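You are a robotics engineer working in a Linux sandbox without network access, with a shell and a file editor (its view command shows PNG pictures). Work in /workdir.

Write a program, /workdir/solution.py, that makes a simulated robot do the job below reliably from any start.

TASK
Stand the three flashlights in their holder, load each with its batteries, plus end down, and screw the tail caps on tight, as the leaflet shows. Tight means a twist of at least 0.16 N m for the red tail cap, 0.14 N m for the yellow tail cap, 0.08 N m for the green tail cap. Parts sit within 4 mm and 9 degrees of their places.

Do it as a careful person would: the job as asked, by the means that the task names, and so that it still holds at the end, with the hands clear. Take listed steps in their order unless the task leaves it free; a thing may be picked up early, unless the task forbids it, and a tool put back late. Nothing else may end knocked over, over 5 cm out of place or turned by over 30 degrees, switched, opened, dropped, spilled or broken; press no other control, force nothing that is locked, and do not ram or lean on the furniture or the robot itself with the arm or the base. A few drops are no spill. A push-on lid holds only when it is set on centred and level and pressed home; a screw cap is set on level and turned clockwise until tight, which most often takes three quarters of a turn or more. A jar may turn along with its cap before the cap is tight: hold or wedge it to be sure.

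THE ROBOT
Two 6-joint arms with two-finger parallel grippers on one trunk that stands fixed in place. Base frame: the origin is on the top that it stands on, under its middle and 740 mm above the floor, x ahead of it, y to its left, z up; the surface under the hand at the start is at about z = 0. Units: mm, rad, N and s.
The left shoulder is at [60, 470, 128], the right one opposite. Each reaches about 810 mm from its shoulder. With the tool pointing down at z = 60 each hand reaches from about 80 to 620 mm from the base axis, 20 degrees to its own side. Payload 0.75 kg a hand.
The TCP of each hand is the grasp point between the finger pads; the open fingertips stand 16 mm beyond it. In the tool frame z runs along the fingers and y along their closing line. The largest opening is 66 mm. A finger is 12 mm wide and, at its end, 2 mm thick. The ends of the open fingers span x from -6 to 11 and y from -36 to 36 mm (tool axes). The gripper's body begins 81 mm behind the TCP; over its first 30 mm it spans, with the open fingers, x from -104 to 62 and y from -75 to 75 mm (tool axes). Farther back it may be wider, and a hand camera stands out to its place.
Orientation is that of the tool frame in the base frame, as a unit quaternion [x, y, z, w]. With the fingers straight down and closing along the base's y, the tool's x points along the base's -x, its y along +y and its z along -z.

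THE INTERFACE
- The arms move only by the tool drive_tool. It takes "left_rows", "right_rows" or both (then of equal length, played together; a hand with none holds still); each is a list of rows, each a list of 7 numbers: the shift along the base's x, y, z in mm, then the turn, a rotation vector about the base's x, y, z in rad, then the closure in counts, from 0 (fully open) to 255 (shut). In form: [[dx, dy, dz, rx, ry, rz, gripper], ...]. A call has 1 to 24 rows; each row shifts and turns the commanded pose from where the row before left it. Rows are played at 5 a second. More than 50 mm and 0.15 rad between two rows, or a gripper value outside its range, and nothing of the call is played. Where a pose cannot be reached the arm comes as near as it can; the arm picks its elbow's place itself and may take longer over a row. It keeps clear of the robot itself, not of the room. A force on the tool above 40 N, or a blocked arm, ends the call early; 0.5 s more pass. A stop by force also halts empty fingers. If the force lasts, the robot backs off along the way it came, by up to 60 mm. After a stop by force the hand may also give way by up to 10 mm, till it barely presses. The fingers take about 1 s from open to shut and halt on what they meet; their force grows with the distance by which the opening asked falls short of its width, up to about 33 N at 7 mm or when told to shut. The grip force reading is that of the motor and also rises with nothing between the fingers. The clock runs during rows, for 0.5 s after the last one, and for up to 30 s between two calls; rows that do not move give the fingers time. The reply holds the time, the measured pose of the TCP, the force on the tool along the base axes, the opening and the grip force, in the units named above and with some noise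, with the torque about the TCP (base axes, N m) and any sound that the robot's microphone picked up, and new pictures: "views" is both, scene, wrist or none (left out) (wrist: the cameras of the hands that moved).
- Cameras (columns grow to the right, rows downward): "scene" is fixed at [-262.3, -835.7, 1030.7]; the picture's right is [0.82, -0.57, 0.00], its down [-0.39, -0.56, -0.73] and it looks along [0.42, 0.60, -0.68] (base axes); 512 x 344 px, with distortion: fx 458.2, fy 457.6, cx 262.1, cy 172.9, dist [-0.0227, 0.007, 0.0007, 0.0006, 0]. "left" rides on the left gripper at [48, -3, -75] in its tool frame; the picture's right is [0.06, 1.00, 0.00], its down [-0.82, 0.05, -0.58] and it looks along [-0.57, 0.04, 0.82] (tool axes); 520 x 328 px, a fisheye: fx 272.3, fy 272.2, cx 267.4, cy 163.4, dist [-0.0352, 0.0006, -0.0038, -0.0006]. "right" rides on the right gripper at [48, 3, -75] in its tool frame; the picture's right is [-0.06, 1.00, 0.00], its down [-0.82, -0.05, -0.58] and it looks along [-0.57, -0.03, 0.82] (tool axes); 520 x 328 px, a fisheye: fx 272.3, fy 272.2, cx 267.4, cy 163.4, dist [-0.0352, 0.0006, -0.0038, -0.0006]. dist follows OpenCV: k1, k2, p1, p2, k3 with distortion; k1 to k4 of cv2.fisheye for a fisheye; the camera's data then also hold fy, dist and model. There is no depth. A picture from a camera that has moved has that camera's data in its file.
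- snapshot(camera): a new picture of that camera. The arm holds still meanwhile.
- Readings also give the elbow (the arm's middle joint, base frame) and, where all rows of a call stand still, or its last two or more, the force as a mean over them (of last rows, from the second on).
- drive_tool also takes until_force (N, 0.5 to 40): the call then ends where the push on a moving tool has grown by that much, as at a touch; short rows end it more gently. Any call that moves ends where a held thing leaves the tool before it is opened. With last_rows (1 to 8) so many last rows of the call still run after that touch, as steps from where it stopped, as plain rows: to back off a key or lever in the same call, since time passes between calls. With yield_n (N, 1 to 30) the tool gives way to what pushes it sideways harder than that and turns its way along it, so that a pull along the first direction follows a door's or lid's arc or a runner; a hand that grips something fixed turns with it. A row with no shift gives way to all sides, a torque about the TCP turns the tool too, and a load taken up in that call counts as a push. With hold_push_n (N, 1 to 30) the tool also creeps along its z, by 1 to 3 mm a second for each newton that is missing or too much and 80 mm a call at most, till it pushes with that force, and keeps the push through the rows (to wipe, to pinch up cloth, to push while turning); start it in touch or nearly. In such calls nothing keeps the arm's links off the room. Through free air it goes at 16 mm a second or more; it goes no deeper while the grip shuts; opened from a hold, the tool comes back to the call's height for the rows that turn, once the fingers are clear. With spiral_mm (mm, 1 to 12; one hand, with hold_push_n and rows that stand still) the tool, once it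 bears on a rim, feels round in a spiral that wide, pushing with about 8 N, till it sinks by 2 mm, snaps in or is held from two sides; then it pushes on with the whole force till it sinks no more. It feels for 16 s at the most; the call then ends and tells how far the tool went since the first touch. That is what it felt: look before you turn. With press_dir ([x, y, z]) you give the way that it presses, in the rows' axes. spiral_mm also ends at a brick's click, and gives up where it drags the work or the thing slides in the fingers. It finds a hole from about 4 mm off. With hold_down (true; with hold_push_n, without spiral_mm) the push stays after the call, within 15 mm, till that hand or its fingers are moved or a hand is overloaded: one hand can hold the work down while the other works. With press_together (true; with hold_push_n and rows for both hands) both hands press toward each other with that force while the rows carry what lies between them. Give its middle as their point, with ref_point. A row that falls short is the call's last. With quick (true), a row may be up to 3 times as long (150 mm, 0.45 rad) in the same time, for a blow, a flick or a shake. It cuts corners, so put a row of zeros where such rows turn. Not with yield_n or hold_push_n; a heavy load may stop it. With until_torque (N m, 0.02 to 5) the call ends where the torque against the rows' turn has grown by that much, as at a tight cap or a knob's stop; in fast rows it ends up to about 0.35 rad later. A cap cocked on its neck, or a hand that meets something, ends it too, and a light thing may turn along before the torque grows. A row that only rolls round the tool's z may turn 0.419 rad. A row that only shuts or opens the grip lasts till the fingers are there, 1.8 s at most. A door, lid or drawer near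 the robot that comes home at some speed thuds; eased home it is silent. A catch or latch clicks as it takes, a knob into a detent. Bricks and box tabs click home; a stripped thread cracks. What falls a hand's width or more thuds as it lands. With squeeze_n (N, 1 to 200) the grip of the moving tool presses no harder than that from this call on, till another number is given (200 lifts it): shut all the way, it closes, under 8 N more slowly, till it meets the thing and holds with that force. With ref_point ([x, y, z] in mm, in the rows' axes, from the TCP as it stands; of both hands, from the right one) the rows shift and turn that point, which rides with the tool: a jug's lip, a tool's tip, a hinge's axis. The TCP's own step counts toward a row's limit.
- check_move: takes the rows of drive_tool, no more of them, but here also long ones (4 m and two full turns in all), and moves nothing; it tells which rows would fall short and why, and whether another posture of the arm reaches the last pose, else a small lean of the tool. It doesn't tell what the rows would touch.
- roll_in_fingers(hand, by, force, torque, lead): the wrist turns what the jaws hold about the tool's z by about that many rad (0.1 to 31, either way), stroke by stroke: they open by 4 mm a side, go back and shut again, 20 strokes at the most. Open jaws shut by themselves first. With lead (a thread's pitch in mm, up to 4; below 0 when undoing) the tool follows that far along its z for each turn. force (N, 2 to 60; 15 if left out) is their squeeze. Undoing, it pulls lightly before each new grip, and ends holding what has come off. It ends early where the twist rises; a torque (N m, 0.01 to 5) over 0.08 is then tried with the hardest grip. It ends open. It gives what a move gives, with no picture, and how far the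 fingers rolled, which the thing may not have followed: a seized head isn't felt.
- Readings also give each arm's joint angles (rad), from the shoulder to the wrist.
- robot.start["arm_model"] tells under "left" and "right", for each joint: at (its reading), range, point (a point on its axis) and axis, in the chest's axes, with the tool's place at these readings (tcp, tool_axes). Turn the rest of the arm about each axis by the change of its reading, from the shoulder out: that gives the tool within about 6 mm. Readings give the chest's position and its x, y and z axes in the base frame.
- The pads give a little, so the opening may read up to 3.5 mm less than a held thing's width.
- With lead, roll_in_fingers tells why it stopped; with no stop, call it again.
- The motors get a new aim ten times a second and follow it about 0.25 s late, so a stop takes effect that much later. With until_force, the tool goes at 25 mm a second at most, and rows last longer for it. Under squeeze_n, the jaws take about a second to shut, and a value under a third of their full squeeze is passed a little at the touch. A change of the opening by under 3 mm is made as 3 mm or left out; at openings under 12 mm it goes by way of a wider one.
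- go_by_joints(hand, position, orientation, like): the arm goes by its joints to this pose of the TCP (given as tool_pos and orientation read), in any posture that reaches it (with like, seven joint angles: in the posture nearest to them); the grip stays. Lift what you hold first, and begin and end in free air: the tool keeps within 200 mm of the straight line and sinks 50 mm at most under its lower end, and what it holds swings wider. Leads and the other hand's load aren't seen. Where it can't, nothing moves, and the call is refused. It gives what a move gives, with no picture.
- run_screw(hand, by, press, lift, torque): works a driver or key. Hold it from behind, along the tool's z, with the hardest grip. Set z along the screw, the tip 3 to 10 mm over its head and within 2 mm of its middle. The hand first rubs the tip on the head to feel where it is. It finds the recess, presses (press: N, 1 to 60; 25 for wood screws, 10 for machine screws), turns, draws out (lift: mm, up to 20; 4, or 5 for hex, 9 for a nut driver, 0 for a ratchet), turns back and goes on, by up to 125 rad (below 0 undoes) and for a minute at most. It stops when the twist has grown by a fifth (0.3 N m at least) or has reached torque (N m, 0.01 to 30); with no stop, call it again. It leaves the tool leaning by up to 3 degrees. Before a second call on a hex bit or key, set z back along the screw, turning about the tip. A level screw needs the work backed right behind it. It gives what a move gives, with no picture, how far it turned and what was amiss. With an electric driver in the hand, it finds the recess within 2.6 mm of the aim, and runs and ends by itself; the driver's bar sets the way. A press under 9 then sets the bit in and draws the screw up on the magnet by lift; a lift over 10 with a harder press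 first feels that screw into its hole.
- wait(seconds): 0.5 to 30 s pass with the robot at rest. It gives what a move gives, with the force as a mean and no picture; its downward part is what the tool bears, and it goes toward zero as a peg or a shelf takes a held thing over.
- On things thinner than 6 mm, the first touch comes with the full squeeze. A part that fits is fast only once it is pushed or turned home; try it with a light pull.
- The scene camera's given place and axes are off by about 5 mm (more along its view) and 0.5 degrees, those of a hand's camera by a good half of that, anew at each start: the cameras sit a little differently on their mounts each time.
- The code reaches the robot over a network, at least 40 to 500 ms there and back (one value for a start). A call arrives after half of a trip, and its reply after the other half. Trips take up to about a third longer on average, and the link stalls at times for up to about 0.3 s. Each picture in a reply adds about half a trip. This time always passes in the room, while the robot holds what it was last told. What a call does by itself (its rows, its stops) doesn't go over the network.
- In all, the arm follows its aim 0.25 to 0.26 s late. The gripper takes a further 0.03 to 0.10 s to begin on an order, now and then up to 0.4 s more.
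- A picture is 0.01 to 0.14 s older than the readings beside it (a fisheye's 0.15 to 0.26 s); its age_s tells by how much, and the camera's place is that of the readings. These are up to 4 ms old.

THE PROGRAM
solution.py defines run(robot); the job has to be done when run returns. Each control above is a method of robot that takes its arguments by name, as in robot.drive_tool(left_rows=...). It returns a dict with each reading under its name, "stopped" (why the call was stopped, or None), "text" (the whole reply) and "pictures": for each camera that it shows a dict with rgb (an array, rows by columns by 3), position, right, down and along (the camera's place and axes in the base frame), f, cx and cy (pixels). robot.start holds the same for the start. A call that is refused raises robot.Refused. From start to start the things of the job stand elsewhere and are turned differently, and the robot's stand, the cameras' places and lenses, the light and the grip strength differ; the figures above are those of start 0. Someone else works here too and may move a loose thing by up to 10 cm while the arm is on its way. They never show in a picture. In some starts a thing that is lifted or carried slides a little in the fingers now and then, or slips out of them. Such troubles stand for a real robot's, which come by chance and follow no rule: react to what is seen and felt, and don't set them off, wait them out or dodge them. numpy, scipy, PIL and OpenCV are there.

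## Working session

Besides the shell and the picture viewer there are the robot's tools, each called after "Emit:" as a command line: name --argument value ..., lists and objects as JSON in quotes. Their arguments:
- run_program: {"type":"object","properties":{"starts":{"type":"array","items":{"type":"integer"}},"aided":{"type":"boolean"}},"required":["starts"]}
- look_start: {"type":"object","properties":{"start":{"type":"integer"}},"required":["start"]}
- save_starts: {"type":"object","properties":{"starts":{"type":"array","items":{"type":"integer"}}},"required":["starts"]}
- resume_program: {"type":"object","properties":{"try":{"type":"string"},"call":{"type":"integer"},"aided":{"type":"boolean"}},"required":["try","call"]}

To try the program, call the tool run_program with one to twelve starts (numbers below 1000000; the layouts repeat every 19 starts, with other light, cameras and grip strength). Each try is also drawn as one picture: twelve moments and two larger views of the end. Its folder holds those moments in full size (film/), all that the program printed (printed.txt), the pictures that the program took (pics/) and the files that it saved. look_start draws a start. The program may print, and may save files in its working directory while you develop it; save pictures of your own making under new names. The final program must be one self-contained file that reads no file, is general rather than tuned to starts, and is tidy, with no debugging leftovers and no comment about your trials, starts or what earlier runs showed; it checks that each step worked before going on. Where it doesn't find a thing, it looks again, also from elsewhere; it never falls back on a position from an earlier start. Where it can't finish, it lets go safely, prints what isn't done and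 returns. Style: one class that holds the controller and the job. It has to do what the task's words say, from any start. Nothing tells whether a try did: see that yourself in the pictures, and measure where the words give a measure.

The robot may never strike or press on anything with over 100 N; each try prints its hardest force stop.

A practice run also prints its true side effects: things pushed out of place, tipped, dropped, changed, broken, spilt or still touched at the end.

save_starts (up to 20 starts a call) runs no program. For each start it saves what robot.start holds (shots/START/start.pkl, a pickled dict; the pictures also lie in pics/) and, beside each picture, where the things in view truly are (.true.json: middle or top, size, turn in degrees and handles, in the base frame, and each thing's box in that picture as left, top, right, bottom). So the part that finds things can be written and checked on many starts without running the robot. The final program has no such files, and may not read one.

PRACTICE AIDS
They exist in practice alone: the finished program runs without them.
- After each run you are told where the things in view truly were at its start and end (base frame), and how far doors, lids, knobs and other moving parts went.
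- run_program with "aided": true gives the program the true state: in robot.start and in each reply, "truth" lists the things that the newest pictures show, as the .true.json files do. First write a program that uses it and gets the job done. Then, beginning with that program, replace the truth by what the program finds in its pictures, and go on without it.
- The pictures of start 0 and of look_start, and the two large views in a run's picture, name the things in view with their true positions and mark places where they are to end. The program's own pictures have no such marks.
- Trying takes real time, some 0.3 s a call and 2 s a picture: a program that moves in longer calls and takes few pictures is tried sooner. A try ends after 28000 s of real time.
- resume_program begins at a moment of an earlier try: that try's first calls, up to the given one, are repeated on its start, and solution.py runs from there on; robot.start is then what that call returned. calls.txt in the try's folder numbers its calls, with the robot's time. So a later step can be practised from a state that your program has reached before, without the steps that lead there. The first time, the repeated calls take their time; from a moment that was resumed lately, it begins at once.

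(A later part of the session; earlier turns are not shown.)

View /workdir/v/a.png

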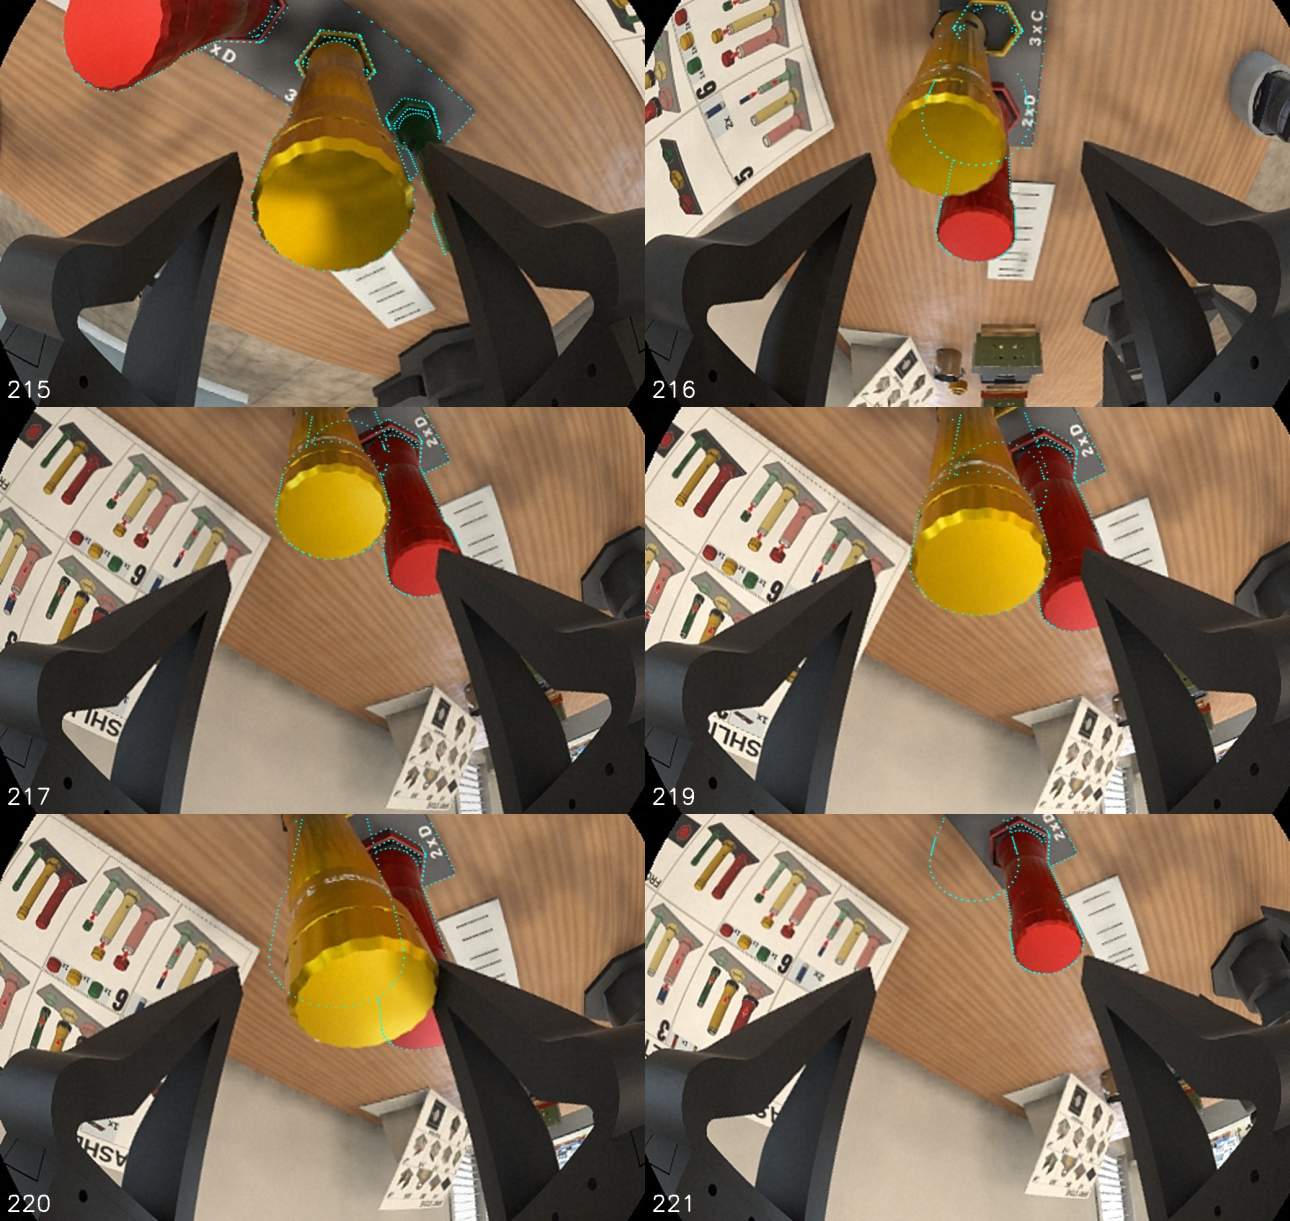

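```bash
cd /workdir; ls; wc -l src/*.py; ls runs 2>/dev/null | tail -5; cat src/a_head.py src/b_geom.py
```

```text
dev
pics
runs
shots
solution.py
src
start0
v
    68 src/a_head.py
    62 src/b_geom.py
   238 src/c_arm.py
   453 src/d_vis.py
   582 src/e_job.py
    89 src/f_plan.py
   186 src/g_steps.py
   109 src/h_caps.py
   177 src/i_job.py
     4 src/j_run.py
  1968 total
028_start208
028_start209
028_start210
028_start211
tmp
"""Stands three flashlights in their holder, loads their cells and screws their tail caps on.

The hand cameras do the sensing. Outline models of the parts are fitted to the pictures, and one
Kalman filter keeps the poses of all parts together with the errors of the arms and camera mounts.
Lengths are in mm, angles in rad; a pose is a 4 x 4 matrix. Each loose part has its origin at the
end that goes in first, and its z axis points up once it is in place.
"""
from contextlib import suppress
from itertools import product

import cv2
import numpy as np
from scipy import ndimage
from scipy.sparse.csgraph import dijkstra
from scipy.spatial.transform import Rotation


class Bag:
    """A record of named values."""

    def __init__(self, **values):
        self.__dict__.update(values)


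HANDS = ("left", "right")
UP = np.array([0.0, 0, 1])

RED, YELLOW, GREEN, BLUE, BLACK, SLATE, PALE, OTHER = range(8)
WOOD = np.array([155.0, 117, 84])
KITS = [
    Bag(name="red", colour=RED, socket=-85.5, flat=26, height=168, tube=22.2, thread=20.45, bore=17.7,
        cap=24.5, twist=0.16, cell="D", cells=2, cell_radius=16.4, cell_length=61, band=15.3),
    Bag(name="yellow", colour=YELLOW, socket=5.0, flat=22, height=196, tube=18.5, thread=16.6, bore=13.75,
        cap=20.5, twist=0.14, cell="C", cells=3, cell_radius=12.8, cell_length=50, band=12.7),
    Bag(name="green", colour=GREEN, socket=88.5, flat=15, height=147, tube=12.6, thread=10.5, bore=7.95,
        cap=15.0, twist=0.08, cell="AA", cells=2, cell_radius=7.0, cell_length=50, band=12.3)]
PLATE_TOP, SOCKET_TOP, SOCKET_Y = 9.7, 28.0, 4.0
CAP_HEIGHT, CAP_ENTRY, THREAD_LENGTH, PITCH, CAP_TURNS = 24.0, 4.0, 10.0, 1.5, 3.0
REST_LIFT, RAIL_TOP = 5.2, 8.0

SHOULDER = {"left": np.array([60.0, 470, 128]), "right": np.array([60.0, -470, 128])}
UPPER_ARM, FOREARM, HAND, REACH = np.array([59.55, 0, 300]), 300.0, 199.7, 595.0
ARM_BASE, BASE_OVERHANG = np.array([95.0, 95, 84]), 145.0
TOOL_AXES = np.array([[0, 0, 1.0], [0, 1, 0], [-1, 0, 0]])
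Q_LOW = np.array([-2.9, -1.72, 0.46, -2.93, 0.16, -2.95])
Q_HIGH = np.array([2.9, 1.16, 2.98, 2.93, 2.08, 2.95])
Q_SLACK, SAG = 0.09, np.array([0, -0.014, -0.008, 0, 0, 0])
Q_WEIGHT = np.array([450, 400, 300, 170, 200, 90.0])
DEAD_BAND = np.array([[1.2, 16, 4.5, 1.5, 2.5, 0.5], [1.2, 9, 2.5, 1.5, 2.5, 0.5], [1.2, 26, 7, 1.5, 2.5, 0.5]]) / 1000
OFFSET_DOUBT = np.array([20, 8, 10, 25, 35, 25]) / 1000
DRIFT_DOUBT, DRIFT_WAY = np.array([1, 2.5, 3, 4, 5, 2]) / 1000, 200.0
MOUNT_DOUBT = np.array([3, 3, 3, 0.005, 0.005, 0.005])
MIRROR = {"left": np.ones(6), "right": np.array([-1, 1, 1, -1, 1, -1])}
PARKED = np.array([0.1, -0.45, 1.6, 0, 1.9, 0])
SURVEY = np.array([[-0.99, -0.07, 1.32, 0, 1.39, -2.4], [-0.27, -0.07, 1.32, 0, 2.0, -2.4],
                   [-0.23, -0.31, 1.51, 0, 1.83, -1.0], [-0.64, -0.07, 1.27, 0, 2.04, 0.6],
                   [-0.53, -0.19, 1.55, 0, 1.58, 1.8], [-0.24, 0.06, 1.19, 0, 1.79, 2.4],
                   [0.79, -0.66, 1.71, 0, 1.79, 2.4]])
EYE, SIGHT, PADS = np.array([48, 0, -75.0]), np.array([-0.29, 0, 0.957]), np.array([4, 0, 11.0])
FULL_OPENING = 66.0
TILTS_TO_STAND, TILTS_TO_LAY, TILTS_TO_FLIP = (0, 0.25, 0.5, 0.8, 1.0), (1.2, 1.55, 1.9), (2.2, 2.4)
FINGER = np.array([[-28.8, 7.7, -60], [-1.0, 0, 15.8], [9.1, 0.26, 16.5], [19.7, 27.0, -40]])
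POLE = np.array([[*p, 26] for p in np.linspace([20, 0, 50], [-160, 0, 600], 20)] + [[10, 0, 45, 62]])
MAP_LOW, MAP_STEP, MAP_SHAPE = np.array([-200.0, -800, 0]), 10.0, (100, 160, 40)


class Mishap(Exception):
    """A step did not work out; the text tells what was found."""


# ---------------------------------------------------------------- rigid motions

def frame(R=np.eye(3), p=(0, 0, 0)):
    T = np.eye(4)
    T[:3, :3], T[:3, 3] = R, p
    return T


def shift(x, y, z):
    return frame(p=(x, y, z))


def inverse(T):
    return frame(T[:3, :3].T, -T[:3, :3].T @ T[:3, 3])


def apply(T, points):
    return points @ T[:3, :3].T + T[:3, 3]


def nudge(d):
    """The rigid motion of a shift d[:3] and a rotation vector d[3:]."""
    return frame(cv2.Rodrigues(np.array(d[3:], float))[0], d[:3])


def rotation_vector(R):
    return Rotation.from_matrix(R).as_rotvec()


def adjoint(T):
    """Carries a small motion (shift, turn) from the frame T into its parent frame."""
    R = T[:3, :3]
    return np.block([[R, np.cross(T[:3, 3], R.T).T], [np.zeros((3, 3)), R]])


def turn(axis, angle):
    """Rotation matrices about x (0), y (1) or z (2), for one angle or many."""
    angle = np.asarray(angle, float)
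    R = np.zeros(angle.shape + (3, 3))
    i, j = (axis + 1) % 3, (axis + 2) % 3
    R[..., axis, axis] = 1
    R[..., i, i] = R[..., j, j] = np.cos(angle)
    R[..., j, i], R[..., i, j] = np.sin(angle), -np.sin(angle)
    return R


def spin(angle):
    return frame(turn(2, angle))


def circle(count):
    return np.arange(count) * 2 * np.pi / count


def unit(v):
    return v / (np.linalg.norm(v, axis=-1, keepdims=True) + 1e-12)


def ramp(x, low, high):
    return np.clip((x - low) / (high - low), 0, 1)
```

```bash
cd /workdir; cat src/h_caps.py src/i_job.py src/j_run.py
```

```text
    # ------------------------------------------------------------ screwing

    def headroom(self, arm, cap):
        """How far above a cap's middle an arm can hold its tool point with the hand upright."""
        d = middle(cap, self.pose(cap)) - SHOULDER[arm.hand]
        return np.sqrt(max(REACH**2 - d[0]**2 - d[1]**2, 0)) - HAND - d[2]

    def roll(self, arm, end, step, lead=0.0, **options):
        """Turns the last joint to the angle end, advancing by lead for each turn; returns why it was stopped."""
        angle, axis = end - arm.q[5], arm.command[:3, 2]
        count = 1 + int(abs(angle) / step)
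        stopped = self.drive(arm, [np.concatenate([axis * lead / 2 / np.pi, axis]) * angle / count] * count, **options)
        if stopped and "torque" not in stopped:
            raise Mishap(f"the {arm.hand} arm was {stopped}")
        return stopped

    def roll_range(self, arm, cap):
        """The angles between which the last joint can turn from where it is, the hand around a cap touching nothing."""
        def gaps_at_angles(with_other):
            world = self.world(arm, [cap, self.light_of(cap.kit)], with_other)
            return clearance(arm.hand, q, hand_balls(grip_width(cap) + 16), world).min(1)

        angles = np.linspace(Q_LOW[5], Q_HIGH[5], 41) * 0.95
        q = np.column_stack([np.tile(self.posture(arm)[:5], (len(angles), 1)), angles])
        if (gaps_at_angles(True) < np.minimum(gaps_at_angles(False), 25) - 1).any():
            self.park(self.other(arm))
        gap, now = gaps_at_angles(True), np.argmin(np.abs(angles - arm.q[5]))
        runs = ndimage.label(gap >= min(4, gap[now]))[0]
        return angles[runs == runs[now]][[0, -1]]

    def twist(self, arm):
        """The clockwise torque that an arm's last joint exerts at rest."""
        self.drive(arm, np.zeros((3, 6)))
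        return -self.read_tool(arm.hand)[:3, 2] @ self.reading[f"{arm.hand}_moment"]

    def is_aligned(self, arm, cap):
        held = self.relative(arm, cap)[0]
        return held[2, 2] < -0.996 and np.hypot(*apply(held, PADS * UP)[:2]) < 3

    def align(self, arm, cap):
        """Centres the open hand on a cap's axis, the cap as deep between the fingers as the arm's reach demands."""
        for _ in range(3):
            self.look([arm], cap)
            held, deeper = self.relative(arm, cap)[0], np.clip(10 - self.headroom(arm, cap), 0, 22)
            goal = self.pose(cap) @ spin(np.arctan2(-held[1, 0], -held[0, 0])) @ grasp_pose(cap, 0) @ shift(0, 0, deeper)
            off, high = self.miss(arm, goal, PADS)
            if off < 1.8 and abs(high) < 3 and held[2, 2] < -0.9985:
                break
            self.steer(arm, goal, PADS, 1.2, 2.0, 4.0)

    def bear_on(self, arm, cap):
        """Brings a gripped cap upright over its socket and presses it down lightly."""
        seat = self.seat_of(cap)
        held = self.relative(arm, cap)[0]
        self.glide(arm, self.pose(self.holder) @ shift(0, 0, -5) @ seat @ held, 3.0, PADS, free=False)
        self.assume(cap, self.holder, seat, np.diag(np.array([2, 2, 1, 0.02, 0.02, 0.01])**2))

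    def regrip(self, arm, cap, way):
        """Lets go of a cap, turns the wrist against this way as far as it goes and grips the cap again."""
        self.relax(arm)
        self.set_opening(arm, grip_width(cap) + 16)
        self.settle(cap)
        if not self.is_aligned(arm, cap):
            self.align(arm, cap)
        self.roll(arm, self.roll_range(arm, cap)[int(way < 0)], 0.14)
        self.align(arm, cap)
        self.set_opening(arm, 0)
        if abs(self.opening(arm) - grip_width(cap) + 1.5) > 3:
            raise Mishap(f"the fingers did not close on the {cap.name}")
        self.bear_on(arm, cap)

    def stroke_left(self, arm, cap, way):
        """How far the wrist can turn a cap this way, after a new grip if that would be too little."""
        if way * (self.roll_range(arm, cap)[int(way > 0)] - arm.q[5]) < 0.8 or self.pose(arm)[2, 2] > -0.996:
            self.regrip(arm, cap, way)
        return way * (self.roll_range(arm, cap)[int(way > 0)] - arm.q[5])

    def wind(self, arm, cap, end):
        """Turns a gripped cap stroke by stroke until it has been turned to the angle end; True if it binds before."""
        way = np.sign(end - cap.turned)
        for _ in range(40):
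            if way * (end - cap.turned) < 0.3:
                break
            angle, start = min(self.stroke_left(arm, cap, way), abs(end - cap.turned)), arm.q[5]
            bound = self.roll(arm, start + way * angle, 0.1, PITCH, until_torque=cap.kit.twist * (1 if way > 0 else 4))
            cap.turned += arm.q[5] - start
            if bound:
                return True
            if way > 0:
                arm.drag.append(self.twist(arm))
        return False

    def tighten(self, arm, cap):
        """Turns a cap on in small steps until it bears its twist with a margin; False if it goes on turning."""
        self.stroke_left(arm, cap, 1)
        start, wanted = arm.q[5], np.median(arm.drag) + 1.3 * cap.kit.twist + 0.02
        for _ in range(30):
            self.drive(arm, [np.concatenate([np.zeros(3), 0.02 * arm.command[:3, 2]])])
            if self.twist(arm) > wanted and self.twist(arm) > wanted - 0.01:
                break
        cap.turned += arm.q[5] - start
        return self.twist(arm) > wanted - 0.03

    def release_cap(self, arm, cap):
        self.let_go(arm, cap, self.holder)
        self.settle(cap)
        self.settle(self.light_of(cap.kit))
        self.rise(arm, 50, 10.0)

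    # ------------------------------------------------------------ the job

    def seat_of(self, thing):
        """The pose in the holder of a flashlight that stands upright in its socket, or of the cap on it."""
        if thing.kind == "light":
            return max(self.goal_of(thing).seats, key=lambda T: T[:3, 0] @ thing.pose[:3, 0])
        depth = CAP_ENTRY + PITCH * np.clip(thing.turned / 2 / np.pi, 0, CAP_TURNS)
        return shift(thing.kit.socket, SOCKET_Y, PLATE_TOP + thing.kit.height - depth) @ spin(np.arctan2(*thing.pose[1::-1, 0]))

    def settle(self, thing):
        """Tells the filter that a flashlight or its cap, left to itself, stands upright over its socket."""
        self.loosen(thing, 1, 1, 2, 0.03, 0.03, 0.03)
        doubts = [0.6, 0.6, 0.2, 0.002, 0.002, 0.03] if thing.kind == "light" else [1.2, 1.2, 0.6, 0.01, 0.01, 0.03]
        self.constrain(thing, self.holder, self.seat_of(thing), np.diag(np.array(doubts)**2))

    def check_seated(self, thing):
        """Makes sure that the top of a flashlight or cap that has just been seen is where it belongs."""
        top = UP * thing.length
        if np.linalg.norm(apply(thing.pose, top) - apply(self.seat_of(thing), top)) > 5.5:
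            raise Mishap(f"the {thing.name} does not stand upright")

    def stand_light(self, light):
        arm, goal = self.fetch(light)
        eyes = self.insert(arm, light, goal, 1.0)
        self.let_go(arm, light, self.holder)
        self.settle(light)
        self.rise(arm, self.hover_height(light), 10.0)
        self.look(eyes, light)
        self.check_seated(light)
        light.done = True

    def count_in(self, cell, inside=True):
        """Notes whether a cell is in its flashlight; the last one shows in the mouth."""
        cell.parent, cell.pose, cell.done = None, None, inside
        self.light_of(cell.kit).parts[-1].material = PALE if all(t.done for t in self.cells_of(cell.kit)) else BLACK

    def check_filled(self, light):
        """Looks into a flashlight's mouth and, if need be, puts the count of its cells right."""
        cells = self.cells_of(light.kit)
        view, T = self.inspect(light, light.length)
        if is_full(view, light, T):
            for cell in cells:
                self.count_in(cell)
        elif all(cell.done for cell in cells):
            self.count_in(cells[-1], False)
            cells[-1].fallen = True
            raise Mishap(f"a cell is missing in the {light.name}")

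    def load_cell(self, cell):
        arm, goal = self.fetch(cell)
        eyes = self.insert(arm, cell, goal, 0.0)
        self.set_opening(arm, open_width(cell))
        if (self.share(self.snap(arm), cell) or 0) > 0.3:
            self.set_opening(arm, 0)
            raise Mishap(f"the {cell.name} does not slide down")
        self.count_in(cell)
        self.settle(goal.base)
        self.rise(arm, 40, 10.0)
        self.look(eyes[-1:])

    def grip_seated_cap(self, cap):
        """Sets a cap on its flashlight if it isn't there yet, and grips it with an arm that can turn it; returns that arm."""
        if cap.parent is not self.holder:
            arm, goal = self.fetch(cap)
            self.insert(arm, cap, goal, 3.0)
            self.attach(cap, self.holder)
            cap.turned = 0.0
            if self.headroom(arm, cap) >= min(5, self.headroom(self.other(arm), cap)):
                return arm
            self.release_cap(arm, cap)
        grasps = [spin(a) @ grasp_pose(cap, tilt) for tilt in (0, 0.3) for a in circle(24)]
        arm = max(self.arms, key=lambda arm: (self.load(arm) is None, self.headroom(arm, cap)))
        costs = self.rate_picks(arm, cap, self.pose(cap), grasps) + np.repeat([0, 1.5], 24)
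        self.take_hold(arm, cap, grasps[np.argmin(costs)])
        self.bear_on(arm, cap)
        return arm

    def screw_cap(self, cap):
        arm = self.grip_seated_cap(cap)
        end = cap.turned + 4 * np.pi * CAP_TURNS
        if not any(self.wind(arm, cap, end) and self.tighten(arm, cap) for _ in range(6)):
            raise Mishap(f"the {cap.name} does not take the thread")
        if cap.turned < 0.8 * np.pi * CAP_TURNS:
            self.wind(arm, cap, -2.0)
            cap.turned = 0.0
            raise Mishap(f"the {cap.name} was cocked on the thread and has been undone")
        self.release_cap(arm, cap)
        self.look([arm], cap)
        self.check_seated(cap)
        cap.done = True

    def recover(self):
        """Gets the hands into free air after a mishap, and notes what has slipped out of them."""
        for arm in self.arms:
            thing = self.load(arm)
            if thing is not None and self.opening(arm) < grip_width(thing) - 8:
                self.note_slip(thing)
            self.relax(arm)
            if self.load(arm) is None and arm.grip == 255 and self.opening(arm) > 5:
                self.set_opening(arm, self.opening(arm) + 16)
            if self.room(arm) < 20:
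                self.rise(arm, 45, 8.0)
        for thing in self.known():
            if thing.parent is self.holder and thing.done:
                self.settle(thing)

    def note_slip(self, thing):
        """A thing has left the fingers: a cell whose end was in its tube has gone down it, all else is to be found again."""
        light = self.light_of(thing.kit)
        if thing.kind == "cell" and self.is_known(light):
            end = self.relative(thing, light)[0][:3, 3]
            if np.hypot(end[0], end[1]) < 2.5 and end[2] < light.length - 3:
                return self.count_in(thing)
        thing.fallen = True
        return self.forget(thing)

    def attempt(self, action, *arguments):
        """Does something; after a mishap it says so, gets the hands clear and returns False."""
        for n, (call, given) in enumerate([(action, arguments)] + [(self.recover, ())] * 2):
            try:
                call(*given)
                return n == 0
            except (Mishap, self.robot.Refused, np.linalg.LinAlgError) as mishap:
                self.note(f"{mishap}")
        return False

    def put_away(self, thing):
        """Puts a held thing down on a free spot of the table."""
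        relay = self.plan_relay(thing, None)
        if relay is None:
            raise Mishap(f"no place was found for the {thing.name}")
        self.set_down(relay.plan.arm, thing, relay.goal)

    def carry_out(self, step, thing):
        """Does one step of the job, trying again after a mishap; the hands end empty."""
        def begin():
            for needed in [t for t in self.things if t.ghost is not None] + [self.holder, thing]:
                if not self.is_known(needed):
                    self.search(needed)
            step(thing)

        for self.setbacks in range(5):
            if not thing.done and max(thing.sought, self.holder.sought) < 3:
                self.attempt(begin)
        for self.setbacks in range(4):
            if thing.parent in self.arms:
                self.attempt(self.put_away, thing)

    def fill(self, light):
        """Loads a flashlight with its cells, until a look into its mouth bears that out."""
        cells = self.cells_of(light.kit)
        for _ in range(3):
            for cell in cells:
                self.carry_out(self.load_cell, cell)
            if not any(map(self.is_known, cells)) and self.attempt(self.check_filled, light):
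                return

    def work(self):
        """The whole job, stage by stage in the leaflet's order; the short flashlights come first in each."""
        lights, caps = (sorted((t for t in self.things if t.kind == kind), key=lambda t: t.kit.height) for kind in ("light", "cap"))
        any(self.attempt(self.survey) for _ in range(3))
        for light in lights * 2:
            self.carry_out(self.stand_light, light)
        for light in lights:
            if light.done:
                self.fill(light)
        for cap in caps * 2:
            if all(cell.done for cell in self.cells_of(cap.kit)):
                self.carry_out(self.screw_cap, cap)
        for arm in self.arms * 2:
            self.attempt(self.park, arm)
        undone = [t.name for t in self.things[1:] if not t.done]
        print("Not done: " + ", ".join(undone) if undone else "All three flashlights are loaded and their caps are tight.")

    def note(self, text):
        print(text)


def run(robot):
    FlashlightJob(robot).work()
```

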